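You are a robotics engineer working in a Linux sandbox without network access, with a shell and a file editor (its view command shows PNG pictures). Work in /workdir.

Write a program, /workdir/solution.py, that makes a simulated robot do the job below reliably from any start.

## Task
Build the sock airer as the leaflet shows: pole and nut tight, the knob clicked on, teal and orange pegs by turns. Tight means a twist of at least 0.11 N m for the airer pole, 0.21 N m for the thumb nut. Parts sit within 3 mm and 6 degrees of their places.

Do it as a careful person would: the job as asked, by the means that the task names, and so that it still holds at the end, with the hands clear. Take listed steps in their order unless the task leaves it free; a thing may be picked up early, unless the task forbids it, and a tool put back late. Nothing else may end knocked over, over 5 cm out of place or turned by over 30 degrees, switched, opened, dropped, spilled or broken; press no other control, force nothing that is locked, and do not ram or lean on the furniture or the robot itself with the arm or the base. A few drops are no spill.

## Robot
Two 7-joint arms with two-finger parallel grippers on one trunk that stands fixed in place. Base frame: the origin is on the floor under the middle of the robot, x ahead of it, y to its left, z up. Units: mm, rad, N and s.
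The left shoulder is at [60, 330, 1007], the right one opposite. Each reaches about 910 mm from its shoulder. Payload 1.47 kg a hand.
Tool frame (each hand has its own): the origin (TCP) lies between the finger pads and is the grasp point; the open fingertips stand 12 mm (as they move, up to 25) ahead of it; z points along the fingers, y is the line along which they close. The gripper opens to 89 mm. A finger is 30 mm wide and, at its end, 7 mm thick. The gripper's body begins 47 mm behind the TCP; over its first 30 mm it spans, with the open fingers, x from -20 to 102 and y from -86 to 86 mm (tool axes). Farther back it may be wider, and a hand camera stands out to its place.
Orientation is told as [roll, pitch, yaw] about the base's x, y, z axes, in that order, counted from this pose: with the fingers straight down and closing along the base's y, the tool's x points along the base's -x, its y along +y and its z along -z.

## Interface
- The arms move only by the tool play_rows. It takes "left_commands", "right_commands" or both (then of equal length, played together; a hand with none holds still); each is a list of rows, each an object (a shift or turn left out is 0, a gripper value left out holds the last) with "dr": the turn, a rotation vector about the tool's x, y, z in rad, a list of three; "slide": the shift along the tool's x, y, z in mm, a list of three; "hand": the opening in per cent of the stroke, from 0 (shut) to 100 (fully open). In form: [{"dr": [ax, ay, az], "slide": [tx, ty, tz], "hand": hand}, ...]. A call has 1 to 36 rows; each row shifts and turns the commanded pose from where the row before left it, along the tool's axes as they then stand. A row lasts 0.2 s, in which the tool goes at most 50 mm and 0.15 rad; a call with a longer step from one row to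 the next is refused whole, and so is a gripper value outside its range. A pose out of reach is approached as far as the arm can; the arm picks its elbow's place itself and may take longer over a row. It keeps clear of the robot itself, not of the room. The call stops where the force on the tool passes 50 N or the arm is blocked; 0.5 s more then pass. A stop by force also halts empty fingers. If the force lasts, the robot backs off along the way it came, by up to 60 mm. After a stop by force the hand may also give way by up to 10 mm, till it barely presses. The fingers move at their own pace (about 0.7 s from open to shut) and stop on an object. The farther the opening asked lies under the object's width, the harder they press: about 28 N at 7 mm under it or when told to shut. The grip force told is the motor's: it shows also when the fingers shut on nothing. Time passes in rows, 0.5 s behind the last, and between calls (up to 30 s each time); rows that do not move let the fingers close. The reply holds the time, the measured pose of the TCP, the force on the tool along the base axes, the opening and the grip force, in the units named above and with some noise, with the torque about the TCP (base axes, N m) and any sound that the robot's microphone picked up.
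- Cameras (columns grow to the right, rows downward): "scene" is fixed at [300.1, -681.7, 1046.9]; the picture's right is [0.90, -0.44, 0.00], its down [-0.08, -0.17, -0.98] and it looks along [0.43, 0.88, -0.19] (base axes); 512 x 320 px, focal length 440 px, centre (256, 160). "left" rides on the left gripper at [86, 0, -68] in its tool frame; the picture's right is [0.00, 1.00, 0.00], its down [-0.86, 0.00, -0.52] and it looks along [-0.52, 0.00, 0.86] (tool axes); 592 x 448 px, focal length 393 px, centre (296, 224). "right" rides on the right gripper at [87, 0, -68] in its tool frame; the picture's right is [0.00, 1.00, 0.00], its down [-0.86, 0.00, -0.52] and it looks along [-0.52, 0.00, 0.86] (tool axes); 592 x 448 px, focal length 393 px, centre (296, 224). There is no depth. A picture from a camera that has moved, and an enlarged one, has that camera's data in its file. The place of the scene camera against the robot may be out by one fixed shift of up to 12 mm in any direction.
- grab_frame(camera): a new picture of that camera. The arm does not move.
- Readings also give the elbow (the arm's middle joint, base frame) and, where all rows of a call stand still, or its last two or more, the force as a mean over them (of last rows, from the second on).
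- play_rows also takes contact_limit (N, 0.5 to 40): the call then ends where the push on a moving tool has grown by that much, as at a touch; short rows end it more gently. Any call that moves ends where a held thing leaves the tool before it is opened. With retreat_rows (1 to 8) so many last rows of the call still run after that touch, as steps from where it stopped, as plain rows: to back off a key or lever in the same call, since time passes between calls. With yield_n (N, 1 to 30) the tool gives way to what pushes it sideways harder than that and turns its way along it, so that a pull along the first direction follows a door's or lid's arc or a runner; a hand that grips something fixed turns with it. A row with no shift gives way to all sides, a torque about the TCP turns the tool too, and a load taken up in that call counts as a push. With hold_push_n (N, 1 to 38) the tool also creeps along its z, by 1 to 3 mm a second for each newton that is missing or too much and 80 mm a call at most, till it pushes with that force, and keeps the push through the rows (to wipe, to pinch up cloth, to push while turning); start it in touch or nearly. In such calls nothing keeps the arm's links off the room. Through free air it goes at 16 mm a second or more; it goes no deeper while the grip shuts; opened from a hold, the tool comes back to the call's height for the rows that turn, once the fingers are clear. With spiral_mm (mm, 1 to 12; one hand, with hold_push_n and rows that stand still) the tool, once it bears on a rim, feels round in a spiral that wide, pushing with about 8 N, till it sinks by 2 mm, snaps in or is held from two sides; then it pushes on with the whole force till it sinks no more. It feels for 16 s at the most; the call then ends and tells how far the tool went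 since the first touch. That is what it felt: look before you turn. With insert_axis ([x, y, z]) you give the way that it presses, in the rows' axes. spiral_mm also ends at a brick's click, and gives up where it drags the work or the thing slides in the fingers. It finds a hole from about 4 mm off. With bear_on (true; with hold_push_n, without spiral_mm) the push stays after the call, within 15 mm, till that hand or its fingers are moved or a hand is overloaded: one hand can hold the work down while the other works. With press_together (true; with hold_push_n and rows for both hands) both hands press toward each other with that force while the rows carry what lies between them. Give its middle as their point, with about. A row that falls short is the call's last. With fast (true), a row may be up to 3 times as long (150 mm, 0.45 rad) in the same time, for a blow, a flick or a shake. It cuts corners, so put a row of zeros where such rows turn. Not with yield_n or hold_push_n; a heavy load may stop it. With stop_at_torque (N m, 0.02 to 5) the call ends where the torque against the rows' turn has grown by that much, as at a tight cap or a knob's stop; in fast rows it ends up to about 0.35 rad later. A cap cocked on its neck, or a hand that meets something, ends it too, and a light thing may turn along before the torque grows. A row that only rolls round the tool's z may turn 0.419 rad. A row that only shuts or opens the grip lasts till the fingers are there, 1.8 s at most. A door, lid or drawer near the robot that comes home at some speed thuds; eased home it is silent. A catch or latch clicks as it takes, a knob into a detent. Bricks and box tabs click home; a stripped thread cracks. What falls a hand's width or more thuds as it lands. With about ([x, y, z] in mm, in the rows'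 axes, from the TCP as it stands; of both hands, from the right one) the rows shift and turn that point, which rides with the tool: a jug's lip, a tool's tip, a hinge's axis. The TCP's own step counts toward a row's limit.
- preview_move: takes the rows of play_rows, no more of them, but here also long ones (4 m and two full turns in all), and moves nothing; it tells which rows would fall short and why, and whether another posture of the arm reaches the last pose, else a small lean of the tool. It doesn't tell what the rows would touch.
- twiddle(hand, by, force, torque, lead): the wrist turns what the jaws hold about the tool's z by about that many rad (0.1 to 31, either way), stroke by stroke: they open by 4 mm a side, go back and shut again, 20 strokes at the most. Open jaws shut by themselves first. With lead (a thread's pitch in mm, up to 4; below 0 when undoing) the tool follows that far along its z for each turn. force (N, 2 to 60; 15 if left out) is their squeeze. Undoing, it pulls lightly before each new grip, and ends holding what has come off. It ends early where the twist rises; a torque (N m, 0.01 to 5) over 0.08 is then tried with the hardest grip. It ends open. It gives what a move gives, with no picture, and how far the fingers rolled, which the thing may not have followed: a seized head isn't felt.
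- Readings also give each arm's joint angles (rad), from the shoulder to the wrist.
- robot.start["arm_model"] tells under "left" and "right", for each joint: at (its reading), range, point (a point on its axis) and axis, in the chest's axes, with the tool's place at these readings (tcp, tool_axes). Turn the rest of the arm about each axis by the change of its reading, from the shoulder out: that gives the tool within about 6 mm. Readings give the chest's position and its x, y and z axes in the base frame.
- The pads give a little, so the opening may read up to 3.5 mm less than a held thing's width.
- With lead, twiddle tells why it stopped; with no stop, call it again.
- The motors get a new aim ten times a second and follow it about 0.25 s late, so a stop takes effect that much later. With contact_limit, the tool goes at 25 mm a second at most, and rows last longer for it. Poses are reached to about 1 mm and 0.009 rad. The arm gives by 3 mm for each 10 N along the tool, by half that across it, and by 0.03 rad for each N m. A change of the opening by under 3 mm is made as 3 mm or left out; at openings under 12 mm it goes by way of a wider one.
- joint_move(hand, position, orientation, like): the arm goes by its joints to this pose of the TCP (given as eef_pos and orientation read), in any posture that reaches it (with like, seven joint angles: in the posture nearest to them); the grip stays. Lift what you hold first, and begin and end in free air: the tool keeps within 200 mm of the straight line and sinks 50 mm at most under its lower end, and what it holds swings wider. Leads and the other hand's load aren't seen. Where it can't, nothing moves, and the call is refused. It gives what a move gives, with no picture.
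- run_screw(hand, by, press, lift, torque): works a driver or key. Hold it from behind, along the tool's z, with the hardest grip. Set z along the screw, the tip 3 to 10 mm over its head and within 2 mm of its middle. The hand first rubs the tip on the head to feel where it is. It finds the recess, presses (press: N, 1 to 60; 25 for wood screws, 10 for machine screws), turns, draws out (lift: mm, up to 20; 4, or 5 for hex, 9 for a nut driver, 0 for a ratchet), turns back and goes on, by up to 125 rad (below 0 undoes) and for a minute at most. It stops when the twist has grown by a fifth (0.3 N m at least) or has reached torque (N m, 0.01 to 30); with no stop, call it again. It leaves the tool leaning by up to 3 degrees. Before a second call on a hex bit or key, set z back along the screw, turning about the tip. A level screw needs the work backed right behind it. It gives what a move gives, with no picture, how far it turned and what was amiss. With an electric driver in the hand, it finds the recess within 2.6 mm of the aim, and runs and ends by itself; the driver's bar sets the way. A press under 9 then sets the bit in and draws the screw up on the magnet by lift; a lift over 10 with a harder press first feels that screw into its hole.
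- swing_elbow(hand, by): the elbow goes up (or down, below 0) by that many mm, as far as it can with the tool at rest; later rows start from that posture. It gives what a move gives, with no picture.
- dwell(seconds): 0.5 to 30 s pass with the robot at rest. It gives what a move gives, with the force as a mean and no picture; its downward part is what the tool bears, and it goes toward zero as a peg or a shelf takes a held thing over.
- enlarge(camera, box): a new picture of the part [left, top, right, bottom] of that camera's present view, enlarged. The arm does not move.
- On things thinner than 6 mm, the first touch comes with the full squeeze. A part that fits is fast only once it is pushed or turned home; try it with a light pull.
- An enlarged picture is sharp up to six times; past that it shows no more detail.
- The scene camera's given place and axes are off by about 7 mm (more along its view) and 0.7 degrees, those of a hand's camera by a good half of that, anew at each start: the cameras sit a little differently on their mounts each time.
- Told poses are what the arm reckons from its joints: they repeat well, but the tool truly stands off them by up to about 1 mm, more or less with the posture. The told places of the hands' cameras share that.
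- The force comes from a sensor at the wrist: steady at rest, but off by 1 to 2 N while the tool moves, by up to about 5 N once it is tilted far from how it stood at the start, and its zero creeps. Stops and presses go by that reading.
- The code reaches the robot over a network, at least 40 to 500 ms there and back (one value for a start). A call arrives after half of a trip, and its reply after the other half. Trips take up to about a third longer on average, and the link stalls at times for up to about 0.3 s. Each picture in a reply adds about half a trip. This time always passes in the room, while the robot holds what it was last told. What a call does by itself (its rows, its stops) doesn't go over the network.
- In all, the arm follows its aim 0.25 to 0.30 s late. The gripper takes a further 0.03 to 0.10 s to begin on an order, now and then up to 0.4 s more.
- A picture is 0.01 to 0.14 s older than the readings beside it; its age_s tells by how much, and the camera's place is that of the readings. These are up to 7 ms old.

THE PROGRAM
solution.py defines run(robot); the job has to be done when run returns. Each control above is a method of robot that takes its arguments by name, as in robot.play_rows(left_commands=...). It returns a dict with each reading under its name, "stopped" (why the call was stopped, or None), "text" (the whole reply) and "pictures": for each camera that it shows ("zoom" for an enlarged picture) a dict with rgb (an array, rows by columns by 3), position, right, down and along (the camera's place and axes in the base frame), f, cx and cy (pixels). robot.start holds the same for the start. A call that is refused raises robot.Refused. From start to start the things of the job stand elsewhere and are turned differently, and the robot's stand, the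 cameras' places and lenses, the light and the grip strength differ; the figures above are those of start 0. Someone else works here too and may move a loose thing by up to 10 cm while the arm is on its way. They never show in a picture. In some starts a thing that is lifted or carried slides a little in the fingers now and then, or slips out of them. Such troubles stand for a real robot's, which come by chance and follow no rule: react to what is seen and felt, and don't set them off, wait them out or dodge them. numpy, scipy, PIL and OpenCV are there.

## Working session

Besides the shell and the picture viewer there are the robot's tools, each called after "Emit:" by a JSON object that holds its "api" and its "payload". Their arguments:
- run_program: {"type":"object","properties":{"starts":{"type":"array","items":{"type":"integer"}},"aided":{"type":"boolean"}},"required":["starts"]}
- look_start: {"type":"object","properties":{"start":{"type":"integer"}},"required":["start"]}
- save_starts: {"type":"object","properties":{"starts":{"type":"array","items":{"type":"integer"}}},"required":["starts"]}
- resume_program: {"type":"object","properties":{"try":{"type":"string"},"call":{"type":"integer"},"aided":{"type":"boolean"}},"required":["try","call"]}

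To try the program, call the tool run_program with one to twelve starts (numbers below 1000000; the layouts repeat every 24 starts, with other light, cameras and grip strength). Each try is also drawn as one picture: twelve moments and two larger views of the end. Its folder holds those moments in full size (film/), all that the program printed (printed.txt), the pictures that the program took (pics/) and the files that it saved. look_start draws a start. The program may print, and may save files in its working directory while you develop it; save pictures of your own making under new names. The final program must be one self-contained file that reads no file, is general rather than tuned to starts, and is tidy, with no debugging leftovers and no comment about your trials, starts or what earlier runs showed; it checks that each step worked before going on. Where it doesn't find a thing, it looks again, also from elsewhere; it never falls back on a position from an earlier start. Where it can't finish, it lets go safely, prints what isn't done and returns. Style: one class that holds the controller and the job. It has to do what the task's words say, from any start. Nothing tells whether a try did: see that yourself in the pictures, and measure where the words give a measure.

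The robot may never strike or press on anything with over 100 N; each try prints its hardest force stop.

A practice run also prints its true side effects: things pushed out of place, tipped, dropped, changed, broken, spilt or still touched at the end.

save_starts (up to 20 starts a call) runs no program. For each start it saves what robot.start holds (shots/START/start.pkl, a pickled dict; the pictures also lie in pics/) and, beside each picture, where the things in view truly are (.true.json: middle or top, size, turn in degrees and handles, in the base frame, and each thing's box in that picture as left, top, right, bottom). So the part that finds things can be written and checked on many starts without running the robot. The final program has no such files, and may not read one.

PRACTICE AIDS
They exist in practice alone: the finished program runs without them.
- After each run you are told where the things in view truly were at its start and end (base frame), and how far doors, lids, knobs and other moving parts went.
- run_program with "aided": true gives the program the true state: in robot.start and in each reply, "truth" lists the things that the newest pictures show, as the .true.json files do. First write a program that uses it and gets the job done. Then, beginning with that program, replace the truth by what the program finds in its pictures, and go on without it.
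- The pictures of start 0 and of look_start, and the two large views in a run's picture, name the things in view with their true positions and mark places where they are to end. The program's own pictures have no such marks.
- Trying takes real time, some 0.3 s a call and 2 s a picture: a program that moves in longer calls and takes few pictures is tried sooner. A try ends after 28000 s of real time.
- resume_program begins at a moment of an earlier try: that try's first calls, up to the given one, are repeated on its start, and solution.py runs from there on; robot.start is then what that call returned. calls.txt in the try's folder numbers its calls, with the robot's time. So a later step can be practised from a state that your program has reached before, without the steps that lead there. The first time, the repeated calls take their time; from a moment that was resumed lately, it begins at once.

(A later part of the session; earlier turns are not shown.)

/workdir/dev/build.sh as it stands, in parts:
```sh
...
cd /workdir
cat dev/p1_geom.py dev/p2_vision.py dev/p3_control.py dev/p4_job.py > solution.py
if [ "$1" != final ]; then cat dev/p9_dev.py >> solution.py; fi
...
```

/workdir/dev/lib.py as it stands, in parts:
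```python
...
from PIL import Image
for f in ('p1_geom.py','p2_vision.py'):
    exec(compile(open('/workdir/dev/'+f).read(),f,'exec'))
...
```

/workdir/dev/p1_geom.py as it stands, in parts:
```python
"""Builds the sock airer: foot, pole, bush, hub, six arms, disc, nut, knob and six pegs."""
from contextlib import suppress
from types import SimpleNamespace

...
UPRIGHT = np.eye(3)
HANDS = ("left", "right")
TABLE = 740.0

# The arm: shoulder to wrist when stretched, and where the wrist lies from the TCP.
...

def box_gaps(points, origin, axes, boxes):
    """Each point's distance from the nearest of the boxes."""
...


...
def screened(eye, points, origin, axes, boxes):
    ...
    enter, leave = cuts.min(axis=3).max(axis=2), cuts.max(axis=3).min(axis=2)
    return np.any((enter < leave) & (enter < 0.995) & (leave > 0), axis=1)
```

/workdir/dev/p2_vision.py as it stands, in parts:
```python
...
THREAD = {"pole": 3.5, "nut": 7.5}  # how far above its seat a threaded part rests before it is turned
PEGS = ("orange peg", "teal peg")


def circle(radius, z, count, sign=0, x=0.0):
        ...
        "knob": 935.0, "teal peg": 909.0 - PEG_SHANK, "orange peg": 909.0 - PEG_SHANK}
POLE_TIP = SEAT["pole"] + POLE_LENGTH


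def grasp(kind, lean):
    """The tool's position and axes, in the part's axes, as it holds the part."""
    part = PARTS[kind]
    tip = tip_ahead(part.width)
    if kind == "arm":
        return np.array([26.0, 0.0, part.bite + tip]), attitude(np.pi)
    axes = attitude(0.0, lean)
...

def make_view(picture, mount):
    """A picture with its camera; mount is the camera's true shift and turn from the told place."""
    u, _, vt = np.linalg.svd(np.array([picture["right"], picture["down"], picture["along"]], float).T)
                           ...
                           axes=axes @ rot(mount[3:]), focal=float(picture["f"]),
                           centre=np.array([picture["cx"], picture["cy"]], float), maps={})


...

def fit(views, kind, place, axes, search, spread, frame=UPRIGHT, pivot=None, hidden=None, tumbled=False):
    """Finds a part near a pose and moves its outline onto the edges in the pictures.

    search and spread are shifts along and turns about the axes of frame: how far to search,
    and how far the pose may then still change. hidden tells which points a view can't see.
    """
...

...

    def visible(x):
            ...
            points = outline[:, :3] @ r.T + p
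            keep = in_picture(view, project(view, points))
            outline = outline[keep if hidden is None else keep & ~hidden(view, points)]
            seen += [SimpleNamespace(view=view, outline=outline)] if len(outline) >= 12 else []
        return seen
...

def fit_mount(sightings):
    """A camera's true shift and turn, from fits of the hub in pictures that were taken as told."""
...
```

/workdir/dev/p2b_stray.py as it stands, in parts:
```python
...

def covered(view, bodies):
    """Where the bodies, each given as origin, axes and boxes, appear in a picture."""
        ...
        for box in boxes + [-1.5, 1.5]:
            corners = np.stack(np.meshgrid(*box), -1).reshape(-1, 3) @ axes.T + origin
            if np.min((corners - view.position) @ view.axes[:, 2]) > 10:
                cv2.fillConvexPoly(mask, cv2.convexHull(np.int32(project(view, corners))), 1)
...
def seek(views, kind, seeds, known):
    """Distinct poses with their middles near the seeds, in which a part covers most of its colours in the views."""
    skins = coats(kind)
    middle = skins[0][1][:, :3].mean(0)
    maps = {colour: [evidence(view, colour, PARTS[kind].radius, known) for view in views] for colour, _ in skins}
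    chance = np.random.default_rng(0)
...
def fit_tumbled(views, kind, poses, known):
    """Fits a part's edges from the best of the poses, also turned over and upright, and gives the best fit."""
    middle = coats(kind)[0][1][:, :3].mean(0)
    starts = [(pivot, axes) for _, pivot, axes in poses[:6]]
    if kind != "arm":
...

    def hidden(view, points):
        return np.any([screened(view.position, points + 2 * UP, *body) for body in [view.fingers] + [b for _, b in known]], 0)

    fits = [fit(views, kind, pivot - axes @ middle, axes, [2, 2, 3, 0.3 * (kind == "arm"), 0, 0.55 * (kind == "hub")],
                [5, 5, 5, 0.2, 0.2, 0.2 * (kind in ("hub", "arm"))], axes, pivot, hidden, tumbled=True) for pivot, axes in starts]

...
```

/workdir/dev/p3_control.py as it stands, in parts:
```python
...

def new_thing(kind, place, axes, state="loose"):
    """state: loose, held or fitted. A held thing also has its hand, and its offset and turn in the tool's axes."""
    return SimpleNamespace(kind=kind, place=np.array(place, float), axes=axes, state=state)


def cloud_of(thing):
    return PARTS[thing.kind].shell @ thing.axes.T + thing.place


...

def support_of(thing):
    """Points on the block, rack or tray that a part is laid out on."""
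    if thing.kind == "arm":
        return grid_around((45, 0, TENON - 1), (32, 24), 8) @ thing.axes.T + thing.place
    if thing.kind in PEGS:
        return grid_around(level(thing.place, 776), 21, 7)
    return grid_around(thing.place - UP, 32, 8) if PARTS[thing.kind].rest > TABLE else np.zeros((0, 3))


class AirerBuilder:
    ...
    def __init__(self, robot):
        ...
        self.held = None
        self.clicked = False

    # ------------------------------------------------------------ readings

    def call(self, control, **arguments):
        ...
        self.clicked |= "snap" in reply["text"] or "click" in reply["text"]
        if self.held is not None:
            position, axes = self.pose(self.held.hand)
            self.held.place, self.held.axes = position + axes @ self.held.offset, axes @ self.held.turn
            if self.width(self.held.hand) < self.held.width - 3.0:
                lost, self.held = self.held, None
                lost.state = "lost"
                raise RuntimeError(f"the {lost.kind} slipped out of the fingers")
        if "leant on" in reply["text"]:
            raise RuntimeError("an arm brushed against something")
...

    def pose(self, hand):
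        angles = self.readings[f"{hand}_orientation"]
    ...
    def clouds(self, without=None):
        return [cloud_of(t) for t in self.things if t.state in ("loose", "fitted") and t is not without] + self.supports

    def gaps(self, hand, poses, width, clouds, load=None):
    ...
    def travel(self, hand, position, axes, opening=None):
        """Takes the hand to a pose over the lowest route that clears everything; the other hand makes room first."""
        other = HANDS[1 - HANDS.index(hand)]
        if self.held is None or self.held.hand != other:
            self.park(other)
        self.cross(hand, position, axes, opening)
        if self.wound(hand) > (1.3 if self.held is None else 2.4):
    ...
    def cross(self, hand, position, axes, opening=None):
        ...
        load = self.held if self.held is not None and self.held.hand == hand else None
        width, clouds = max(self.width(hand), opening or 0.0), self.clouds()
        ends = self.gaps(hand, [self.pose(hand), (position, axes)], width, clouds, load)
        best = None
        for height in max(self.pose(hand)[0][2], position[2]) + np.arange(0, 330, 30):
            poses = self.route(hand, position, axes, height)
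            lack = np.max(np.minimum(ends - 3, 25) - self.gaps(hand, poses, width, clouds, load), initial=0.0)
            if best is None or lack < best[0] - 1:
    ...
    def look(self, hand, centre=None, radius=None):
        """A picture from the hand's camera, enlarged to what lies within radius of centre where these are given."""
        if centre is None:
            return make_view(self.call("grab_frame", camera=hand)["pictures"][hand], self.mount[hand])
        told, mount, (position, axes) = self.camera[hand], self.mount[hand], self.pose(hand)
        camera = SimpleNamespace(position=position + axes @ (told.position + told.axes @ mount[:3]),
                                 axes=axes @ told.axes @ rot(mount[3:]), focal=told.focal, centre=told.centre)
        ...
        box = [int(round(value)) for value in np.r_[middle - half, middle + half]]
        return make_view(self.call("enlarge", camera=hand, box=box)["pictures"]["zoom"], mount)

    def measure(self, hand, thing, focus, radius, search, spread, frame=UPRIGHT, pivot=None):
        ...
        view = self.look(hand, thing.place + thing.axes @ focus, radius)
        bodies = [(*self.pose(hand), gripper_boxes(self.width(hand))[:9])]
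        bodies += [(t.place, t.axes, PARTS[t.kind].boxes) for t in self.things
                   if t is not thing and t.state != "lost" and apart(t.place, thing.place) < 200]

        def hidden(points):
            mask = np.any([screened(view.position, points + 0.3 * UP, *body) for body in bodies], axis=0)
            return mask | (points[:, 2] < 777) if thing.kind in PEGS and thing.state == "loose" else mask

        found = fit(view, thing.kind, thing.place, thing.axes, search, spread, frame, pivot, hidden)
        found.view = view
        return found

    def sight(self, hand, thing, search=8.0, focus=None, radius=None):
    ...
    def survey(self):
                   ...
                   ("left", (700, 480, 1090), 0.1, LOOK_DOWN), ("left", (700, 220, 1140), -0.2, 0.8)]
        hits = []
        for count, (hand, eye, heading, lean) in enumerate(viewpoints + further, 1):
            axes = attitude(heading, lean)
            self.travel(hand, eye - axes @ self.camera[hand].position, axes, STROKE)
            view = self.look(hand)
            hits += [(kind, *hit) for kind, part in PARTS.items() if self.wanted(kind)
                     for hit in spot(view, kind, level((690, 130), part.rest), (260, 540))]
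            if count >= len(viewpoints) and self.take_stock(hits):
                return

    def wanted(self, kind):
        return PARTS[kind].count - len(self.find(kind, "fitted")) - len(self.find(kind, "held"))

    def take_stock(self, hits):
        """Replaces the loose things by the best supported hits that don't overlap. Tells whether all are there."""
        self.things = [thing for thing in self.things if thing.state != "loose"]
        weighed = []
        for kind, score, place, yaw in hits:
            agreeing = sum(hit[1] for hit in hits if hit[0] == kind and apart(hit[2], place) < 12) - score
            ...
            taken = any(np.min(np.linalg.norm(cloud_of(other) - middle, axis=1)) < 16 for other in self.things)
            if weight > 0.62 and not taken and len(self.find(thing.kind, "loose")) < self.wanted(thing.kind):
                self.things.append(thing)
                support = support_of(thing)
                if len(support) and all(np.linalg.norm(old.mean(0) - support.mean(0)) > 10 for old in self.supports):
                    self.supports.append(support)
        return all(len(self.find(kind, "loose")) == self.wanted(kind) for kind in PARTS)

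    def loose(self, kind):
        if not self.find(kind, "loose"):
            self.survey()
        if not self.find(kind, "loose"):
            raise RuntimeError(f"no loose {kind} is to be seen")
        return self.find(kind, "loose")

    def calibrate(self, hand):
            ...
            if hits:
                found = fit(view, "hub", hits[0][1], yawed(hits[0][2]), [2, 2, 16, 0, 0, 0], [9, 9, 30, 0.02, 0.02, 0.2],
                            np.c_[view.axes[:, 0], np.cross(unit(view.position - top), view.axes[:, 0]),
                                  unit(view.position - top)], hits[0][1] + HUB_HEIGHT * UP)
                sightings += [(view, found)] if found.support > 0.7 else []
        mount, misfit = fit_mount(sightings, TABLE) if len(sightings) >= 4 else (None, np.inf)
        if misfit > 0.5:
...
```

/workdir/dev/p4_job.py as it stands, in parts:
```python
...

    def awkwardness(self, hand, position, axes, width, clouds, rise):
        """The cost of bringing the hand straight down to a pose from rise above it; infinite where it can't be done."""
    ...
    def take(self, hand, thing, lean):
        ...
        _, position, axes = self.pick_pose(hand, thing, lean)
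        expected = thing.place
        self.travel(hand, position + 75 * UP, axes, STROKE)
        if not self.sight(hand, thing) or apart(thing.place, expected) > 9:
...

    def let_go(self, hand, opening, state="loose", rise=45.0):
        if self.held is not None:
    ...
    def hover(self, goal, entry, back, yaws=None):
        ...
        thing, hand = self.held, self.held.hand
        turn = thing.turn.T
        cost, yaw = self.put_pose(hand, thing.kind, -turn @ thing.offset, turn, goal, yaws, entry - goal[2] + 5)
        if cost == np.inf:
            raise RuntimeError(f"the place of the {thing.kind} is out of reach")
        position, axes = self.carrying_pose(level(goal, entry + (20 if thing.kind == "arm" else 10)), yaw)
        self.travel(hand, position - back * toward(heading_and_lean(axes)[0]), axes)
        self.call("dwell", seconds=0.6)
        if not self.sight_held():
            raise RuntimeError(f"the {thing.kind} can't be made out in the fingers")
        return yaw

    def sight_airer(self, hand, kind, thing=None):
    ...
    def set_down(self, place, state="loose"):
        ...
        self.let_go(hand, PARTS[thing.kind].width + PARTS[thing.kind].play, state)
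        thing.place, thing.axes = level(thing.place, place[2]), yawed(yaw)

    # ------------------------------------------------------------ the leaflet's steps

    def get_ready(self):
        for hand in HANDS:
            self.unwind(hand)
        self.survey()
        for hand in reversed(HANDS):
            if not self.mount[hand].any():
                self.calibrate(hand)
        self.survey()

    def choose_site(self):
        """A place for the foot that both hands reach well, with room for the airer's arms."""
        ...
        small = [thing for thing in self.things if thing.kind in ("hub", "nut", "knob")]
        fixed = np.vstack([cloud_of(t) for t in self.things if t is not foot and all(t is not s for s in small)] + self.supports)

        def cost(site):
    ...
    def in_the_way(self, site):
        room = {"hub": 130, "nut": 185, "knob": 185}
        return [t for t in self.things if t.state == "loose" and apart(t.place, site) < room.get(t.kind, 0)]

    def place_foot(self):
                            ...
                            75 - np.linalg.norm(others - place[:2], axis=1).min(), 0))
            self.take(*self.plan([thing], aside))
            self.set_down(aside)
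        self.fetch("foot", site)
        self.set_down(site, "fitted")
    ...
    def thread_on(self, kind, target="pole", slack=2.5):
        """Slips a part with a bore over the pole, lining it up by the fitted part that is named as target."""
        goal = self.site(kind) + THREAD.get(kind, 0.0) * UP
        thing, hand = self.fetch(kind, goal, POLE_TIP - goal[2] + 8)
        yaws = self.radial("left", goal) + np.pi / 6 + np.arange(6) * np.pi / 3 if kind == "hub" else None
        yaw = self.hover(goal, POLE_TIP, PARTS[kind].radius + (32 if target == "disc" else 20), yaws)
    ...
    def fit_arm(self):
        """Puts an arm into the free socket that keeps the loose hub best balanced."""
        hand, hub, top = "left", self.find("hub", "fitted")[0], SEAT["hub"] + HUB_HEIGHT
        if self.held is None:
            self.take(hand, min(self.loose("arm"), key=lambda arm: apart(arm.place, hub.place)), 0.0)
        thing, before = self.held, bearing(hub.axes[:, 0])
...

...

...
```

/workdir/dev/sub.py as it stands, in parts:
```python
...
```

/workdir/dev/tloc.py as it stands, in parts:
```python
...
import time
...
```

```bash
cd /workdir; cat > /tmp/e.py <<'E'
exec(open('/workdir/dev/sub.py').read())
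sub('p1_geom.py',[
('from contextlib import suppress\n','from collections import Counter\nfrom contextlib import suppress\n'),
('HANDS = ("left", "right")\n','HANDS = ("left", "right")\nOTHER = {"left": "right", "right": "left"}\n'),
('''def box_gaps(''','''def box_cloud(boxes, step):
    """Points all through the boxes."""
    grids = [np.meshgrid(*(np.linspace(a, b, int(np.ceil((b - a) / step)) + 1) for a, b in box)) for box in boxes]
    return np.vstack([np.stack(grid, -1).reshape(-1, 3) for grid in grids])


def box_gaps('''),
('''    return np.any((enter < leave) & (enter < 0.995) & (leave > 0), axis=1)
''','''    return np.any((enter < leave) & (enter < 0.995) & (leave > 0), axis=1)


def cheapest(options, surcharge):
    """Of pairs (cost, option), the one that costs least together with its surcharge, which is slow to work out."""
    best = np.inf, None
    for cost, option in sorted(options, key=lambda pair: pair[0]):
        if cost >= best[0]:
            break
        best = min(best, (cost + surcharge(option), option), key=lambda pair: pair[0])
    return best
''')])
sub('p2_vision.py',[
('''POLE_TIP = SEAT["pole"] + POLE_LENGTH
''','''POLE_TIP = SEAT["pole"] + POLE_LENGTH

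# The rack, the block and the tray: boxes about the middle of the parts on them, x along their row.
SUPPORTS = {
    ("arm",): [[(-124, 124), (13, 21), (-1, 18)], [(-124, 124), (70.5, 78.5), (-1, 18)], [(-118, 118), (-10, 78), (-7, -1)]],
    PEGS: [[(-60, 60), (-36, 36), (-4, 32)]],
    ("pole", "bush", "disc"): [[(-94, 94), (-35, 35), (-8, 0)], [(62, 68), (-3, 3), (0, 14)]],
}
''')])
s=open('/workdir/dev/p2b_stray.py').read()
s=s.replace('''            corners = np.stack(np.meshgrid(*box), -1).reshape(-1, 3) @ axes.T + origin
''','''            corners = box_cloud([box], np.ptp(box, axis=1).max()) @ axes.T + origin
''').replace('''def covered(view''','''def middle_of(kind):
    """The middle of a part's main colour."""
    return coats(kind)[0][1][:, :3].mean(0)


def covered(view''').replace('''    skins = coats(kind)
    middle = skins[0][1][:, :3].mean(0)
''','''    skins, middle = coats(kind), middle_of(kind)
''').replace('''    middle = coats(kind)[0][1][:, :3].mean(0)
    starts''','''    middle = middle_of(kind)
    starts''')
s+='''

def holds(kind):
    """Where the jaws can close on a part: a point, the line of closing and the width, in the part's axes."""
    part, (_, y, z) = PARTS[kind], UPRIGHT
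    if kind == "arm":
        bar = [(np.array([x, 0, 24.0]), line, width) for x in (12, 26, 40, 54, 68) for line, width in ((y, 10.0), (z, 12.0))]
        return bar + [(np.array([ARM_LENGTH, 0, 24.0]), z, 12.0)]
    rings = [(16, 11.2), (28, 11.2), (65, 18.0)] if kind in PEGS else {
        "pole": [(35, 18.0), (65, 18.0), (88, 18.0)], "nut": [(9.3, part.width)], "knob": [(19, part.width)]}.get(
        kind, [(part.height / 2, part.width)])
    ends = [(part.height / 2 * z, z, part.height)] if part.height < STROKE - 10 else []
    return [(height * z, toward(yaw), width) for height, width in rings for yaw in np.arange(12) * np.pi / 12] + ends


def pinches(thing, floor):
    """Tool poses that hold a thing as it lies and stay above floor, as (cost, point held, position, axes, width)."""
    for point, line, width in holds(thing.kind):
        site, line = thing.place + thing.axes @ point, thing.axes @ line
        boxes, down = gripper_boxes(width + 5), unit(line[2] * line - UP)
        for lean in np.arange(-1.2, 1.21, 0.15) if abs(line[2]) < 0.45 else ():
            along = rot(lean * line) @ down
            for across in (line, -line):
                axes = np.c_[np.cross(across, along), across, along]
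                for rank, (aside, depth) in enumerate(((0, 8), (0, 5.5), (0, 3.5), (8, 3.5), (-8, 3.5), (13, 2.5), (-13, 2.5))):
                    position = site + axes @ [aside, 0, depth - tip_ahead(width)]
                    if lowest(position, axes, boxes[:2]) > floor + 1.2 and lowest(position, axes, boxes[8:]) > TABLE + 5:
                        yield (lean / 0.6) ** 2 + (line[2] / 0.2) ** 2 + 0.6 * rank, point, position, axes, width


def rests(kind, offset, turn, width):
    """Ways to lay down a part that the tool holds at offset and turn, as (cost, part's axes, height of its origin)."""
    over = unit([1e-3, 0, -1])
    if kind == "arm":
        ups = [(6, unit([-0.178, 0, 1])), (12, over), (12, UPRIGHT[1]), (12, -UPRIGHT[1])]
    else:
        ups = [(12, unit(level(-turn[:, 2], 0) + [1e-3, 0, 0]))]
        if PARTS[kind].height < 40:
            ups += [(0, UP), (0 if kind in TWO_FACED else 30, over)]
    for cost, up in ups:
        axes = rot(swing(up, UP))
        height = TABLE - np.min(PARTS[kind].shell @ up)
        drop = max(TABLE + 1 - lowest(axes @ offset + height * UP, axes @ turn, gripper_boxes(width)), 0)
        lean = np.arccos(np.clip(-turn[:, 2] @ up, -1, 1))
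        yield cost + drop ** 2 + (lean / 0.6) ** 2 + (np.inf if lean > 1.25 else 0), axes, height + drop
'''
open('/workdir/dev/p2b_stray.py','w').write(s)
sub('p2_vision.py',[('PEGS = ("orange peg", "teal peg")\n','PEGS = ("orange peg", "teal peg")\nTWO_FACED = ("bush", "disc")  # the same either way up\n')])
sub('p3_control.py',[
('''def new_thing(kind, place, axes, state="loose"):
    """state: loose, held or fitted. A held thing also has its hand, and its offset and turn in the tool's axes."""
    return SimpleNamespace(kind=kind, place=np.array(place, float), axes=axes, state=state)
''','''def new_thing(kind, place, axes, state="loose"):
    """state: loose (upright, as laid out), stray (lying anyhow), held or fitted.

    A held thing also has its hand, its width, its offset and turn in the tool's axes, the place it came from
    (home), and whether the hand holds it as it has to for fitting it (ready).
    """
    return SimpleNamespace(kind=kind, place=np.array(place, float), axes=axes, state=state)
'''),
('''def support_of(thing):
    """Points on the block, rack or tray that a part is laid out on."""
    if thing.kind == "arm":
        return grid_around((45, 0, TENON - 1), (32, 24), 8) @ thing.axes.T + thing.place
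    if thing.kind in PEGS:
        return grid_around(level(thing.place, 776), 21, 7)
    return grid_around(thing.place - UP, 32, 8) if PARTS[thing.kind].rest > TABLE else np.zeros((0, 3))
''','''def supports_under(things):
    """The pieces of the rack, the block and the tray, each with points on its top, placed by the parts on them."""
    pieces = []
    for kinds, boxes in SUPPORTS.items():
        group = [thing for kind in kinds for thing in things if thing.kind == kind and thing.state == "loose"]
        if len(group) > 2:
            centre = np.mean([thing.place for thing in group], axis=0)
            row = np.linalg.svd([thing.place - centre for thing in group])[2][0]
            ahead = -group[0].axes[:, 1] if "arm" in kinds else group[0].place - centre
            axes = yawed(bearing(row * np.sign(row @ ahead)))
            pieces += [SimpleNamespace(body=(centre, axes, np.array([(x, y, z)], float)), thin=y[1] - y[0] < 20,
                                       cloud=box_cloud([(x, y, (z[1], z[1]))], 8) @ axes.T + centre) for x, y, z in boxes]
    return pieces
'''),
('''        self.clicked = False

    # ---''','''        self.misses = Counter()
        self.clicked = False

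    # ---'''),
('''                lost, self.held = self.held, None
                lost.state = "lost"
                raise RuntimeError(f"the {lost.kind} slipped out of the fingers")
''','''                lost, self.held = self.held, None
                raise self.missed(lost, f"the {lost.kind} slipped out of the fingers", 2)
'''),
('''    def pose(self, hand):''','''    def missed(self, thing, why, weight=1):
        """Forgets a thing that got away. From two misses on, parts of its kind at new places are looked at closely."""
        self.things = [other for other in self.things if other is not thing]
        self.misses[thing.kind] += weight
        return RuntimeError(why)

    def pose(self, hand):'''),
('''        return [cloud_of(t) for t in self.things if t.state in ("loose", "fitted") and t is not without] + self.supports
''','''        things = [cloud_of(thing) for thing in self.things if thing.state != "held" and thing is not without]
        return things + [support.cloud for support in self.supports]

    def bodies(self, without=None):
        """What is known to be there, each as a colour that it may be mistaken by, and (origin, axes, boxes)."""
        things = [(PARTS[t.kind].colour, (t.place, t.axes, PARTS[t.kind].boxes)) for t in self.things if t is not without]
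        return things + [("wood" if support.thin else None, support.body) for support in self.supports]

    def hand_body(self, hand):
        return *self.pose(hand), gripper_boxes(self.width(hand))
'''),
('''        other = HANDS[1 - HANDS.index(hand)]
        if self.held is None or self.held.hand != other:
            self.park(other)
''','''        if self.held is None or self.held.hand == hand:
            self.park(OTHER[hand])
'''),
('''        width, clouds = max(self.width(hand), opening or 0.0), self.clouds()
''','''        width, clouds = max(self.width(hand), opening or 0.0), self.clouds()
        if self.held is not None and load is None:
            clouds.append(cloud_of(self.held))
        other, other_axes, boxes = self.hand_body(OTHER[hand])
        clouds.append(box_cloud(boxes, 30) @ other_axes.T + other)
'''),
('''        if centre is None:
            return make_view(self.call("grab_frame", camera=hand)["pictures"][hand], self.mount[hand])
        told, mount, (position, axes) = self.camera[hand], self.mount[hand], self.pose(hand)
''','''        told, mount, (position, axes, boxes) = self.camera[hand], self.mount[hand], self.hand_body(hand)
        if centre is None:
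            return make_view(self.call("grab_frame", camera=hand)["pictures"][hand], mount, (position, axes, boxes[:9]))
'''),
('''["pictures"]["zoom"], mount)''','''["pictures"]["zoom"], mount, (position, axes, boxes[:9]))'''),
('''        bodies = [(*self.pose(hand), gripper_boxes(self.width(hand))[:9])]
        bodies += [(t.place, t.axes, PARTS[t.kind].boxes) for t in self.things
                   if t is not thing and t.state != "lost" and apart(t.place, thing.place) < 200]

        def hidden(points):
            mask = np.any([screened(view.position, points + 0.3 * UP, *body) for body in bodies], axis=0)
            return mask | (points[:, 2] < 777) if thing.kind in PEGS and thing.state == "loose" else mask

        found = fit(view, thing.kind, thing.place, thing.axes, search, spread, frame, pivot, hidden)
        found.view = view
        return found
''','''        bodies = [body for _, body in self.bodies(thing) if apart(body[0], thing.place) < 200]
        return fit([view], thing.kind, thing.place, thing.axes, search, spread, frame, pivot, bodies)
'''),
('''        hits = []
        for count''','''        views, hits = [], []
        for count'''),
('''            view = self.look(hand)
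            hits += [(kind, *hit) for kind, part in PARTS.items() if self.wanted(kind)
                     for hit in spot(view, kind, level((690, 130), part.rest), (260, 540))]
            if count >= len(viewpoints) and self.take_stock(hits):
                return

    def wanted(self, kind):
        return PARTS[kind].count - len(self.find(kind, "fitted")) - len(self.find(kind, "held"))
''','''            views.append(self.look(hand))
            hits += [(kind, *hit) for kind, part in PARTS.items() if self.wanted(kind)
                     for hit in spot(views[-1], kind, level((690, 130), part.rest), (260, 540))]
            if count >= len(viewpoints):
                leads = self.take_stock(hits, known)
                if not any(map(self.missing, PARTS)):
                    return
        for kind in PARTS if all(mount.any() for mount in self.mount.values()) else ():
            self.search(kind, views, [middle for other, middle in leads if other == kind])

    def wanted(self, kind):
        return PARTS[kind].count - len(self.find(kind, "fitted")) - len(self.find(kind, "held"))

    def missing(self, kind):
        return PARTS[kind].count > sum(thing.kind == kind for thing in self.things)
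'''),
('''        views, hits = [], []
''','''        views, hits, known = [], [], [thing for thing in self.things if thing.state == "loose"]
'''),
('''    def take_stock(self, hits):
        """Replaces the loose things by the best supported hits that don't overlap. Tells whether all are there."""
        self.things = [thing for thing in self.things if thing.state != "loose"]
        weighed = []
''','''    def take_stock(self, hits, known):
        """Replaces the loose things by the best supported hits that don't overlap. Gives the hits that are in doubt."""
        self.things = [thing for thing in self.things if thing.state in ("fitted", "held")]
        weighed, leads = [], []
'''),
('''            if weight > 0.62 and not taken and len(self.find(thing.kind, "loose")) < self.wanted(thing.kind):
                self.things.append(thing)
                support = support_of(thing)
                if len(support) and all(np.linalg.norm(old.mean(0) - support.mean(0)) > 10 for old in self.supports):
                    self.supports.append(support)
        return all(len(self.find(kind, "loose")) == self.wanted(kind) for kind in PARTS)

    def loose(self, kind):
        if not self.find(kind, "loose"):
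            self.survey()
        if not self.find(kind, "loose"):
            raise RuntimeError(f"no loose {kind} is to be seen")
        return self.find(kind, "loose")
''','''            if weight > 0.62 and not taken and self.missing(thing.kind):
                unmoved = any(old.kind == thing.kind and apart(old.place, thing.place) < 7 for old in known)
                if unmoved or self.misses[thing.kind] < 2 or thing.kind == "foot":
                    self.things.append(thing)
                else:
                    leads.append((thing.kind, thing.place + thing.axes @ middle_of(thing.kind)))
        return leads

    def loose(self, kind):
        """The parts of that kind that are still to be taken."""
        if not self.find(kind, "loose") + self.find(kind, "stray"):
            raise RuntimeError(f"no loose {kind} is to be seen")
        return self.find(kind, "loose") + self.find(kind, "stray")
'''),
('''found = fit(view, "hub",''','''found = fit([view], "hub",'''),
('''[(view, found)] if found''','''[found] if found'''),
('''fit_mount(sightings, TABLE)''','''fit_mount(sightings)'''),
])
sub('p2_vision.py',[
('''def make_view(picture, mount):
    """A picture with its camera; mount is the camera's true shift and turn from the told place."""''','''def make_view(picture, mount, fingers=None):
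    """A picture with its camera and the hand in it; mount is the camera's true shift and turn from the told place."""'''),
('''float), maps={})''','''float), fingers=fingers, maps={})'''),
('''pivot=None, hidden=None, tumbled=False):''','''pivot=None, bodies=(), tumbled=False):'''),
('''hidden tells which points a view can't see.''','''The bodies may hide some of the part.'''),
('''            keep = in_picture(view, project(view, points))
            outline = outline[keep if hidden is None else keep & ~hidden(view, points)]
''','''            hidden = [screened(view.position, points + (2.0 if tumbled else 0.3) * UP, *body) for body in [view.fingers, *bodies]]
            outline = outline[in_picture(view, project(view, points)) & ~np.any(hidden, axis=0)]
''')])
sub('p2b_stray.py',[
('''
    def hidden(view, points):
        return np.any([screened(view.position, points + 2 * UP, *body) for body in [view.fingers] + [b for _, b in known]], 0)

''','''    bodies = [body for _, body in known if apart(body[0], poses[0][1]) < 300]
'''),('axes, pivot, hidden, tumbled=True)','axes, pivot, bodies, tumbled=True)')])
E
python3 /tmp/e.py
python3 - <<'E'
s=open('/workdir/dev/p4_job.py').read()
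i=s.index("    # ------------------------------------------------------------ the leaflet's steps")
open('/workdir/dev/p4_take.py','w').write(s[:i].rstrip('\n')+'\n'); open('/workdir/dev/p6_steps.py','w').write('\n'+s[i:])
E
rm dev/p4_job.py
sed -i 's#cat dev/p1_geom.py.*> solution.py#cat dev/p1_geom.py dev/p2_vision.py dev/p2b_stray.py dev/p3_control.py dev/p4_take.py dev/p5_rescue.py dev/p6_steps.py > solution.py#' dev/build.sh
sed -i "s/for f in ('p1_geom.py','p2_vision.py'):/for f in ('p1_geom.py','p2_vision.py','p2b_stray.py'):/" dev/lib.py
cat > /tmp/e.py <<'E'
exec(open('/workdir/dev/sub.py').read())
s=open('/workdir/dev/p4_take.py').read()
a=s.index('    def awkwardness'); b=s.index('    def let_go')
s=s[:a]+'''    def strain(self, hand, positions, axes):
        """The cost of the arm's stretch and the wrist's roll at those positions; infinite where they are too much."""
        spare = min(self.spare(hand, position, axes) for position in positions)
        roll = abs(wrap(heading_and_lean(axes)[0] - self.radial(hand, positions[0])))
        return np.inf if spare < 3 or roll > 2.95 else (max(45 - spare, 0) / 20) ** 2 + (roll / 0.8) ** 2

    def crowding(self, hand, positions, axes, width, clouds, load=None):
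        """The cost of how near the hand comes to things at those positions."""
        gaps = self.gaps(hand, [(position, axes) for position in positions], width, clouds, load)
        return np.sum((np.maximum(14 - gaps, 0) / 4) ** 2) + 50 * np.sum(np.maximum(3 - gaps, 0))

    def awkwardness(self, hand, position, axes, width, clouds, rise):
        """The cost of bringing the hand straight down to a pose from rise above it."""
        strain = self.strain(hand, [position, position + rise * UP], axes)
        column = position + np.outer((0, 25, 55, 100), UP)
        return strain if strain == np.inf else strain + self.crowding(hand, column, axes, width, clouds)

    def pick_pose(self, hand, thing, lean):
        """The least awkward pose in which to take a thing that is about upright, as (cost, position, axes)."""
        part, (offset, turn) = PARTS[thing.kind], grasp(thing.kind, lean)
        if thing.kind == "arm":
            pivot = level((offset[0], 0), part.bite + 5)
            rolls = [rot([roll, 0, 0]) for roll in np.arange(-0.25, 0.26, 0.05)]
            options = [(100 * np.sum(rotvec(roll) ** 2), thing.place + thing.axes @ (pivot + roll @ (offset - pivot)),
                        thing.axes @ roll @ turn) for roll in rolls]
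        else:
            frames = rot(swing(UP, thing.axes[:, 2])) @ yawed(self.radial(hand, thing.place) + np.arange(-1.5, 1.51, 0.15))
            options = [(0.0, thing.place + frame @ offset, frame @ turn) for frame in frames]
        clouds = [cloud for cloud in self.clouds(thing) if cloud[:, 2].max() > cloud_of(thing)[:, 2].min() + part.bite]
        boxes = gripper_boxes(part.width + part.play)
        return min(((cost + self.awkwardness(hand, position, axes, part.width + part.play, clouds, 25)
                     + 50 * max(TABLE + 1 - lowest(position, axes, boxes), 0), position, axes)
                    for cost, position, axes in options), key=lambda option: option[0])

    def put_pose(self, hand, kind, offset, turn, goal, yaws=None, rise=30.0):
        """The least awkward way to set down a part that the tool holds at offset and turn, as (cost, part's yaw)."""
        if yaws is None:
            yaws = self.radial(hand, goal) - heading_and_lean(turn)[0] + np.arange(-1.5, 1.51, 0.15)
        clouds = [cloud for cloud in self.clouds() if apart(cloud.mean(0), goal) > 3 or kind == "arm"]
        return min((self.awkwardness(hand, goal + yawed(yaw) @ offset, yawed(yaw) @ turn, PARTS[kind].width + 8, clouds, rise),
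                    yaw) for yaw in yaws)

    def ways(self, kind, goal, rise=30.0):
        """The hands and leans with which a part can be set down at goal, as (cost, (hand, lean))."""
        if kind == "arm":
            return [(0.0, ("left", 0.0))]
        return [(1.5 * rank + 6 * self.misses[kind, hand, lean]
                 + self.put_pose(hand, kind, *grasp(kind, lean), goal, None, rise)[0], (hand, lean))
                for rank, lean in enumerate(PARTS[kind].leans) for hand in HANDS]

    def plan(self, things, ways):
        """Chooses one of the upright things and one of the ways to take it by, as (cost, (hand, thing, lean))."""
        return cheapest([(cost, (hand, thing, lean)) for cost, (hand, lean) in ways for thing in things if thing.axes[2, 2] > 0.9],
                        lambda option: self.pick_pose(*option)[0])

    def take(self, hand, thing, lean):
        """Looks at the thing from close by, grips it and lifts it clear."""
        part = PARTS[thing.kind]
        _, position, axes = self.pick_pose(hand, thing, lean)
        expected = thing.place
        self.misses[thing.kind, hand, lean] += 1
        self.travel(hand, position + 75 * UP, axes, STROKE)
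        if not self.sight(hand, thing) or apart(thing.place, expected) > 9:
            raise self.missed(thing, f"the {thing.kind} isn't where it was")
        _, position, axes = self.pick_pose(hand, thing, lean)
        self.grip(hand, part.width + part.play)
        clear = min(part.height - part.bite + 8, 25.0)
        self.settle(hand, position + clear * UP, axes, tolerance=0.8)
        self.close_on(hand, thing, position, part.width, part.play, UP)
        self.misses[thing.kind, hand, lean] -= 1
        if thing.kind == "arm":
            self.hold(hand, thing, *grasp("arm", 0.0))
        thing.ready, thing.home = True, thing.place if thing.state_before == "loose" else None
        self.shift(hand, {"foot": 12, "teal peg": 45, "orange peg": 45}.get(thing.kind, 28) * UP, 6.0)

    def close_on(self, hand, thing, position, width, play, back):
        """Feels the last way to the position, against the direction back, and grips the thing there."""
        self.shift(hand, (position - self.pose(hand)[0]) @ back * back, 3.0, contact_limit=5.0)
        if (self.pose(hand)[0] - position) @ back > 2.5:
            self.shift(hand, 40 * back)
            raise self.missed(thing, f"the fingers met something at the {thing.kind}")
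        self.grip(hand, 0.0)
        if not width - 4 < self.width(hand) < width + 2:
            self.grip(hand, width + play)
            self.shift(hand, 40 * back)
            raise self.missed(thing, f"the fingers missed the {thing.kind}")
        position, axes = self.pose(hand)
        self.hold(hand, thing, thing.axes.T @ (position - thing.place), thing.axes.T @ axes)

    def hold(self, hand, thing, offset, turn):
        """Notes that the hand has the thing, with the tool at offset and turn in the thing's axes."""
        thing.state, thing.hand, thing.width, self.held = "held", hand, self.width(hand), thing
        thing.offset, thing.turn = -turn.T @ offset, turn.T

    def grasp_now(self):
        """The tool's position and axes in the held thing's axes."""
        return -self.held.turn.T @ self.held.offset, self.held.turn.T

    def fetch(self, kind, goal, rise=30.0):
        """Gets a part of that kind into a hand, held such that it can be fitted at goal. Returns it and the hand."""
        if self.held is not None and self.held.kind != kind:
            self.put_back()
        ways = self.ways(kind, goal, rise)
        for _ in range(9):
            if self.held is None:
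                self.pick_up(self.loose(kind), ways, goal)
            elif self.held.ready:
                return self.held, self.held.hand
            elif not self.hand_over(ways):
                self.lay_down()
        raise RuntimeError(f"the {kind} can't be got the right way up")

    def pick_up(self, things, ways, goal):
        """Takes one of the things; strays go first, as they may lie on others, and arms go from the airer outward."""
        for stray in (thing for thing in things if thing.state == "stray"):
            cost, plan = self.plan([stray], ways)
            if cost < 45:
                return self.take(*plan)
            if self.snatch(stray, ways):
                return None
        things = sorted((thing for thing in things if thing.state == "loose"), key=lambda thing: apart(thing.place, goal))
        plan = self.plan(things[:1] if things and things[0].kind == "arm" else things, ways)[1]
        if plan is not None:
            return self.take(*plan)
        if not (things and self.snatch(things[0], ways)):
            raise RuntimeError("no hand can get at the part")
        return None

'''+s[b:]
s=s.replace('''        expected = thing.place
        self.misses''','''        expected, laid_out = thing.place, thing.state == "loose"
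        self.misses''').replace('thing.place if thing.state_before == "loose" else None','thing.place if laid_out else None')
open('/workdir/dev/p4_take.py','w').write(s)
sub('p4_take.py',[
('''        turn = thing.turn.T
        cost, yaw = self.put_pose(hand, thing.kind, -turn @ thing.offset, turn, goal, yaws, entry - goal[2] + 5)
        if cost == np.inf:
            raise RuntimeError(f"the place of the {thing.kind} is out of reach")
        position, axes = self.carrying_pose(level(goal, entry + (20 if thing.kind == "arm" else 10)), yaw)
        self.travel(hand, position - back * toward(heading_and_lean(axes)[0]), axes)
        self.call("dwell", seconds=0.6)
        if not self.sight_held():
            raise RuntimeError(f"the {thing.kind} can't be made out in the fingers")
        return yaw
''','''        cost, yaw = self.put_pose(hand, thing.kind, *self.grasp_now(), goal, yaws, entry - goal[2] + 5)
        position, axes = self.carrying_pose(level(goal, entry + (20 if thing.kind == "arm" else 10)), yaw)
        for further in (0, 20, 40) if cost < np.inf else ():
            self.travel(hand, position - (back + further) * toward(heading_and_lean(axes)[0]) + further * UP, axes)
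            self.call("dwell", seconds=0.6)
            if self.sight_held():
                return yaw
        thing.ready = False
        raise RuntimeError(f"the {thing.kind} doesn't lie well in the fingers")
'''),
('''        turn = thing.turn.T
        yaw = self.put_pose(hand, thing.kind, -turn @ thing.offset, turn, place)[1]
''','''        yaw = self.put_pose(hand, thing.kind, *self.grasp_now(), place)[1]
'''),
('''        thing.place, thing.axes = level(thing.place, place[2]), yawed(yaw)
''','''        thing.place, thing.axes = level(thing.place, place[2]), yawed(yaw)

    def put_back(self):
        """Puts the held thing back where it stood on the table or tray, or else on a clear spot."""
        if self.held is not None:
            if self.held.ready and self.held.home is not None:
                self.set_down(self.held.home)
            else:
                self.lay_down()
''')])
open('/workdir/dev/p5_rescue.py','w').write('''
    # ------------------------------------------------------------ parts that fell

    def search(self, kind, views, leads):
        """Looks for the missing parts of a kind, in any pose: at the leads, then wherever the views show their colour."""
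        seeds = [grid_around((700, 100, z), (240, 620), 5) for z in range(745, 800, 7)]
        seeds += [grid_around(level(foot.place, z), 130, 5) for foot in self.find("foot", "fitted") for z in range(802, 950, 7)]
        seeds = np.vstack(seeds)
        for _ in range(6):
            if not self.missing(kind):
                return
            score, lead, _ = (1.0, leads.pop(0), None) if leads else seek(views, kind, seeds, self.bodies())[0]
            if score < 0.1:
                return
            self.locate(kind, lead)
            leads = [other for other in leads if apart(other, lead) > 25]
            seeds = seeds[np.linalg.norm(seeds - lead, axis=1) > 30]

    def look_round(self, target, radius):
        """Close pictures of a place, from the four sides that show it best."""
        options, bodies, clouds = [], [body for _, body in self.bodies()], self.clouds()
        for hand in HANDS:
            radial, camera = self.radial(hand, target), self.camera[hand].position
            for rank, (tilt, side) in enumerate([(0, 0)] + [(0.6, side) for side in (0, 1.5, -1.5, 0.75, -0.75, 2.3, -2.3, 3.1)]):
                way = attitude(radial + side, tilt)[:, 2]
                axes = rot(swing(-UP, way)) @ attitude(radial, LOOK_DOWN)
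                position = target - 240 * way - axes @ camera
                while self.gaps(hand, [(position, axes)], STROKE, clouds).min(initial=99) < 25:
                    position = position - 15 * way
                hidden = np.any([screened(position + axes @ camera, target + spots(12, 6), *body) for body in bodies], axis=0)
                cost = 8 * hidden.mean() + 0.3 * rank + apart(target, self.shoulder[hand]) / 100
                options.append((cost + max(10 - self.spare(hand, position, axes), 0) / 10, hand, way, position, axes))
        chosen = []
        for option in sorted(options, key=lambda option: option[0]):
            if len(chosen) < 4 and all(option[2] @ other[2] < 0.9 for other in chosen):
                chosen.append(option)
        views = []
        for _, hand, _, position, axes in sorted(chosen, key=lambda option: option[1]):
            self.travel(hand, position, axes, STROKE)
            self.call("dwell", seconds=0.6)
            views.append(self.look(hand, target, radius))
        return views

    def locate(self, kind, lead):
        """Notes how a part of that kind lies near the lead, if one does."""
        part, known = PARTS[kind], self.bodies()
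        views = self.look_round(lead, 35 + np.linalg.norm(part.shell - middle_of(kind), axis=1).max().clip(25, 90))
        seeds = np.vstack([grid_around(lead + z * UP, 30, 3) for z in range(-15, 16, 3)])
        found = fit_tumbled(views, kind, seek(views, kind, seeds, known), known)
        if found.support < 0.62 or found.count < 100:
            return
        thing = new_thing(kind, found.place, found.axes, "stray")
        if kind in TWO_FACED and thing.axes[2, 2] < 0:
            thing.place, thing.axes = thing.place + part.height * thing.axes[:, 2], thing.axes @ FINGERS_DOWN
        if thing.axes[2, 2] > 0.997:
            thing.axes = yawed(bearing(thing.axes[:, 0]))
        elif kind not in ("arm", "hub"):
            thing.axes = thing.axes @ yawed(bearing(thing.axes[2]))
        above = cloud_of(thing)[:, 2].min() - TABLE
        thing.place = thing.place - (above if above < 1.5 else 0) * UP
        if self.find("foot", "fitted") and apart(thing.place, self.site(kind)) < 4 and abs(thing.place[2] - SEAT[kind]) < 10:
            thing.state = "fitted"
        self.things.append(thing)

    def taking_over(self, kind, giver, offset, turn, width, ways):
        """How the other hand best takes a part from a tool at offset and turn, as (cost, its own offset and turn)."""
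        boxes = gripper_boxes(PARTS[kind].width + 20)
        points = box_cloud(gripper_boxes(width + 10), 14) @ turn.T + offset
        options = [(cost + 4 * (1 + turn[:, 2] @ spin @ axes[:, 2]), (spin @ position, spin @ axes))
                   for cost, (hand, lean) in ways if hand != giver and PARTS[kind].height + 80 * (kind == "arm") > 70
                   for position, axes in [grasp(kind, lean)] for spin in yawed(np.arange(1 if kind == "arm" else 8) * np.pi / 4)]

        def nearness(option):
            gap = min(box_gaps(points, option[0] - back * option[1][:, 2], option[1], boxes).min() for back in (0, 40))
            return np.inf if gap < 5 else (max(14 - gap, 0) / 3) ** 2

        return cheapest([option for option in options if option[0] < 40], nearness)

    def snatch(self, thing, ways):
        """Picks a thing up as it lies, by a grip from which it can be handed over or turned. Tells whether there is one."""
        kind, own = thing.kind, cloud_of(thing)
        floor = max(TABLE, own[:, 2].min())
        clouds = [cloud[cloud[:, 2] > floor + 1.5] for cloud in self.clouds(thing) if cloud[:, 2].max() > floor + 1.5]
        receivers, fitting = {hand for cost, (hand, _) in ways if cost < 30}, grasp(kind, 0.0)[0]
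        fitting[2] -= tip_ahead(PARTS[kind].width)
        options = []
        for cost, point, position, axes, width in pinches(thing, floor):
            held = thing.axes.T @ (position - thing.place), thing.axes.T @ axes
            laying = min(rest[0] for rest in rests(kind, *held, width))
            for hand in HANDS:
                passing = OTHER[hand] in receivers and np.linalg.norm(point - fitting) > 30
                grip = kind, hand, *np.round(np.r_[position / 25, axes[:, 0]])
                options.append((cost + self.strain(hand, [position, position - 100 * axes[:, 2]], axes) / 2 + 15 * self.misses[grip]
                                + (0 if passing else laying), (hand, position, axes, width, held, passing * laying, grip)))

        def trouble(option):
            hand, position, axes, width, held, laying, _ = option
            if box_gaps(own, position, axes, gripper_boxes(width + 2)).min() < 0.3:
                return np.inf
            way = position - np.outer((0, 12, 30, 60, 100), axes[:, 2])
            load = SimpleNamespace(kind=kind, offset=-held[1].T @ held[0], turn=held[1].T)
            cost = self.crowding(hand, way, axes, width + 10, clouds)
            if cost < 100:
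                cost += self.crowding(hand, way[-1] + np.outer((15, 60, 110, 160), UP), axes, width + 10, clouds, load)
            return cost + (min(laying, self.taking_over(kind, hand, *held, width, ways)[0]) if laying and cost < 100 else 0)

        cost, best = cheapest([option for option in options if option[0] < 60], trouble)
        if cost > 130:
            return False
        hand, position, axes, width, _, _, grip = best
        back = -axes[:, 2]
        self.misses[grip] += 1
        self.travel(hand, position + 100 * back, axes, width + 10)
        self.settle(hand, position + 20 * back, axes, tolerance=0.8)
        self.close_on(hand, thing, position, width, 10.0, back)
        thing.ready = False
        self.shift(hand, 12 * UP, 4.0)
        self.shift(hand, 95 * back)
        return True

    def lay_down(self):
        """Lays the held thing on a clear spot that both hands reach, as nearly upright as it can, and sees how it lies."""
        thing, hand, (offset, turn) = self.held, self.held.hand, self.grasp_now()
        _, rest, height = min(rests(thing.kind, offset, turn, thing.width), key=lambda rest: rest[0])
        clouds, middle = self.clouds(), middle_of(thing.kind)
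        others = np.vstack(clouds)[::3, :2]
        reach = np.outer((-1, 0, 1), [55, 0, 0] if thing.kind == "arm" else [0, 0, 70]) + middle
        options = []
        for spot_ in grid_around((610, -80, 0), (60, 220), 20):
            for axes in yawed(np.arange(12) * np.pi / 6) @ rest:
                place = level(spot_ - axes @ middle, height)
                room = np.linalg.norm(others[:, None] - (reach @ axes.T + place)[:, :2], axis=2).min(0)
                cost = np.sum((np.maximum(100 - room, 0) / 25) ** 2) + (max(590 - spot_[0], 0) / 20) ** 2 + sum(
                    (max(apart(spot_, self.shoulder[side]) - most, 0) / 40) ** 2 for side, most in zip(HANDS, (680, 580)))
                options.append((cost + self.strain(hand, [place + axes @ offset], axes @ turn) / 2, (place, axes)))
        _, (place, axes) = cheapest(options, lambda option: self.crowding(
            hand, option[0] + option[1] @ offset + np.outer((0, 40, 100), UP), option[1] @ turn, thing.width + 14, clouds, thing))
        self.travel(hand, place + axes @ offset + 15 * UP, axes @ turn)
        self.lower(height + 1.5, limit=4.0)
        self.let_go(hand, thing.width + 14, rise=0.0)
        self.things.remove(thing)
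        self.misses[thing.kind] += 2
        self.shift(hand, -50 * self.pose(hand)[1][:, 2] + 25 * UP, 8.0)
        self.locate(thing.kind, place + axes @ middle)

    def hand_over(self, ways):
        """Passes the held thing to the other hand, which takes it as it has to be fitted. Tells whether that can be."""
        thing, giver, taker = self.held, self.held.hand, OTHER[self.held.hand]
        taking = self.taking_over(thing.kind, giver, *self.grasp_now(), thing.width, ways)[1]
        if taking is None or self.misses[thing.kind, "hand over"] % 2:
            self.misses[thing.kind, "hand over"] = 0
            return False
        part, grasps, clouds = PARTS[thing.kind], {giver: self.grasp_now(), taker: taking}, self.clouds()
        chance, options = np.random.default_rng(0), []
        for axes in Rotation.from_quat(chance.normal(size=(3000, 4))).as_matrix():
            place = chance.uniform((570, -100, 940), (630, 20, 1100)) - axes @ middle_of(thing.kind)
            cost = (place[2] - 940) / 100
            for hand, (offset, turn) in grasps.items():
                handy = unit([0.5, -0.6 * np.sign(self.shoulder[hand][1]), -0.6])
                cost += (np.arccos(handy @ axes @ turn[:, 2]) / 0.4) ** 2
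            if cost < 25:
                options.append((cost + sum(self.strain(hand, [place + axes @ offset], axes @ turn) / 2
                                           for hand, (offset, turn) in grasps.items()), (place, axes)))
        _, (place, axes) = cheapest(options, lambda option: sum(
            self.crowding(hand, [option[0] + option[1] @ offset - 30 * UP], option[1] @ turn, 40.0, clouds)
            for hand, (offset, turn) in grasps.items()))
        self.misses[thing.kind, "hand over"] += 1
        self.travel(giver, place + axes @ grasps[giver][0], axes @ grasps[giver][1])

        def taker_pose(back):
            tool = thing.axes @ taking[1]
            return thing.place + thing.axes @ taking[0] - back * tool[:, 2], tool

        self.cross(taker, *taker_pose(80), STROKE)
        self.call("dwell", seconds=0.6)
        position, tool, boxes = self.hand_body(giver)
        views = [self.look(hand, thing.place + thing.axes @ part.shell.mean(0), 70.0) for hand in HANDS]
        found = fit(views, thing.kind, thing.place, thing.axes, [5, 0, 5, 0, 0.15, 0], [4, 1.5, 4, 0.02, 0.1, 0.02], tool,
                    position + (tip_ahead(thing.width) - 5) * tool[:, 2], [(position, tool, boxes)], tumbled=True)
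        if found.support > 0.5:
            self.hold(giver, thing, found.axes.T @ (position - found.place), found.axes.T @ tool)
        self.grip(taker, part.width + 20)
        self.settle(taker, *taker_pose(30))
        position, tool = taker_pose(0)
        arrived = self.shift(taker, position - self.pose(taker)[0], 3.0, contact_limit=5.0)
        if arrived:
            self.grip(taker, 0.0)
        if not (arrived and part.width - 4 < self.width(taker) < part.width + 3):
            self.grip(taker, part.width + 20)
            self.shift(taker, -80 * tool[:, 2])
            self.park(taker)
            return False
        width = thing.width
        self.hold(taker, thing, *taking)
        thing.ready, thing.home, self.misses[thing.kind, "hand over"] = True, None, 0
        self.grip(giver, width + 14)
        self.shift(giver, -90 * self.pose(giver)[1][:, 2], 10.0)
        self.park(giver)
        return True
''')
sub('p6_steps.py',[
('''                self.calibrate(hand)
        self.survey()
''','''                self.calibrate(hand)
        self.survey()
        self.supports = supports_under(self.things)
'''),
('''for s in small)] + self.supports)''','''for s in small)]
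                          + [support.cloud for support in self.supports])'''),
('''if t.state == "loose" and apart(t.place, site)''','''if t.state != "fitted" and apart(t.place, site)'''),
('''        if self.held is not None:
            self.set_down(self.held.home)
        site = self.choose_site()''','''        self.put_back()
        site = self.choose_site()'''),
('''            self.take(*self.plan([thing], aside))
            self.set_down(aside)
''','''            self.pick_up([thing], self.ways(thing.kind, aside), aside)
            if thing.ready:
                self.set_down(aside)
            else:
                self.lay_down()
'''),
('''        """Slips a part with a bore over the pole, lining it up by the fitted part that is named as target."""
''','''        """Slips a part with a bore over the pole, lining it up by the fitted part that is named as target."""
        if self.find(kind, "fitted"):
            return
'''),
('''        hand, hub, top = "left", self.find("hub", "fitted")[0], SEAT["hub"] + HUB_HEIGHT
        if self.held is None:
            self.take(hand, min(self.loose("arm"), key=lambda arm: apart(arm.place, hub.place)), 0.0)
        thing, before = self.held, bearing(hub.axes[:, 0])
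''','''        thing, hand = self.fetch("arm", self.site("arm"))
        hub, top = self.find("hub", "fitted")[0], SEAT["hub"] + HUB_HEIGHT
        before = bearing(hub.axes[:, 0])
'''),
('''        if not self.find("nut", "fitted"):
            self.thread_on("nut", "disc", 3.5)
''','''        self.thread_on("nut", "disc", 3.5)
'''),
('''        if not self.find("knob", "fitted"):
            self.clicked = False
            self.thread_on("knob", "nut", 5.0)
''','''        self.clicked &= bool(self.find("knob", "fitted"))
        self.thread_on("knob", "nut", 5.0)
'''),
('''        for height, back in ((1190, 0), (1190, 0), (1230, 60)):
            axes = attitude(self.radial(hand, self.site("foot")), LOOK_DOWN)
            eye = level(self.site("foot"), height) - back * unit(level(axes[:, 0], 0))
''','''        for height, roll in ((1190, 0.0), (1190, 0.4), (1230, -0.4)):
            axes = attitude(self.radial(hand, self.site("foot")) + roll, LOOK_DOWN)
            eye = level(self.site("foot"), height)
'''),
('''    def put_back(self):
        self.draw_clear()
        if self.held is not None:
            self.set_down(self.held.home)
            self.draw_clear()
''','''    def clear_hands(self):
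        self.draw_clear()
        self.put_back()
        self.draw_clear()
'''),
('''self.attempt("clear the hands", self.put_back)''','''self.attempt("clear the hands", self.clear_hands)'''),
])
E
python3 /tmp/e.py; dev/build.sh final; python3 -m pyflakes solution.py 2>&1 | head; wc -l solution.py
```

```text
python3.13: No module named pyflakes
1810 solution.py
```

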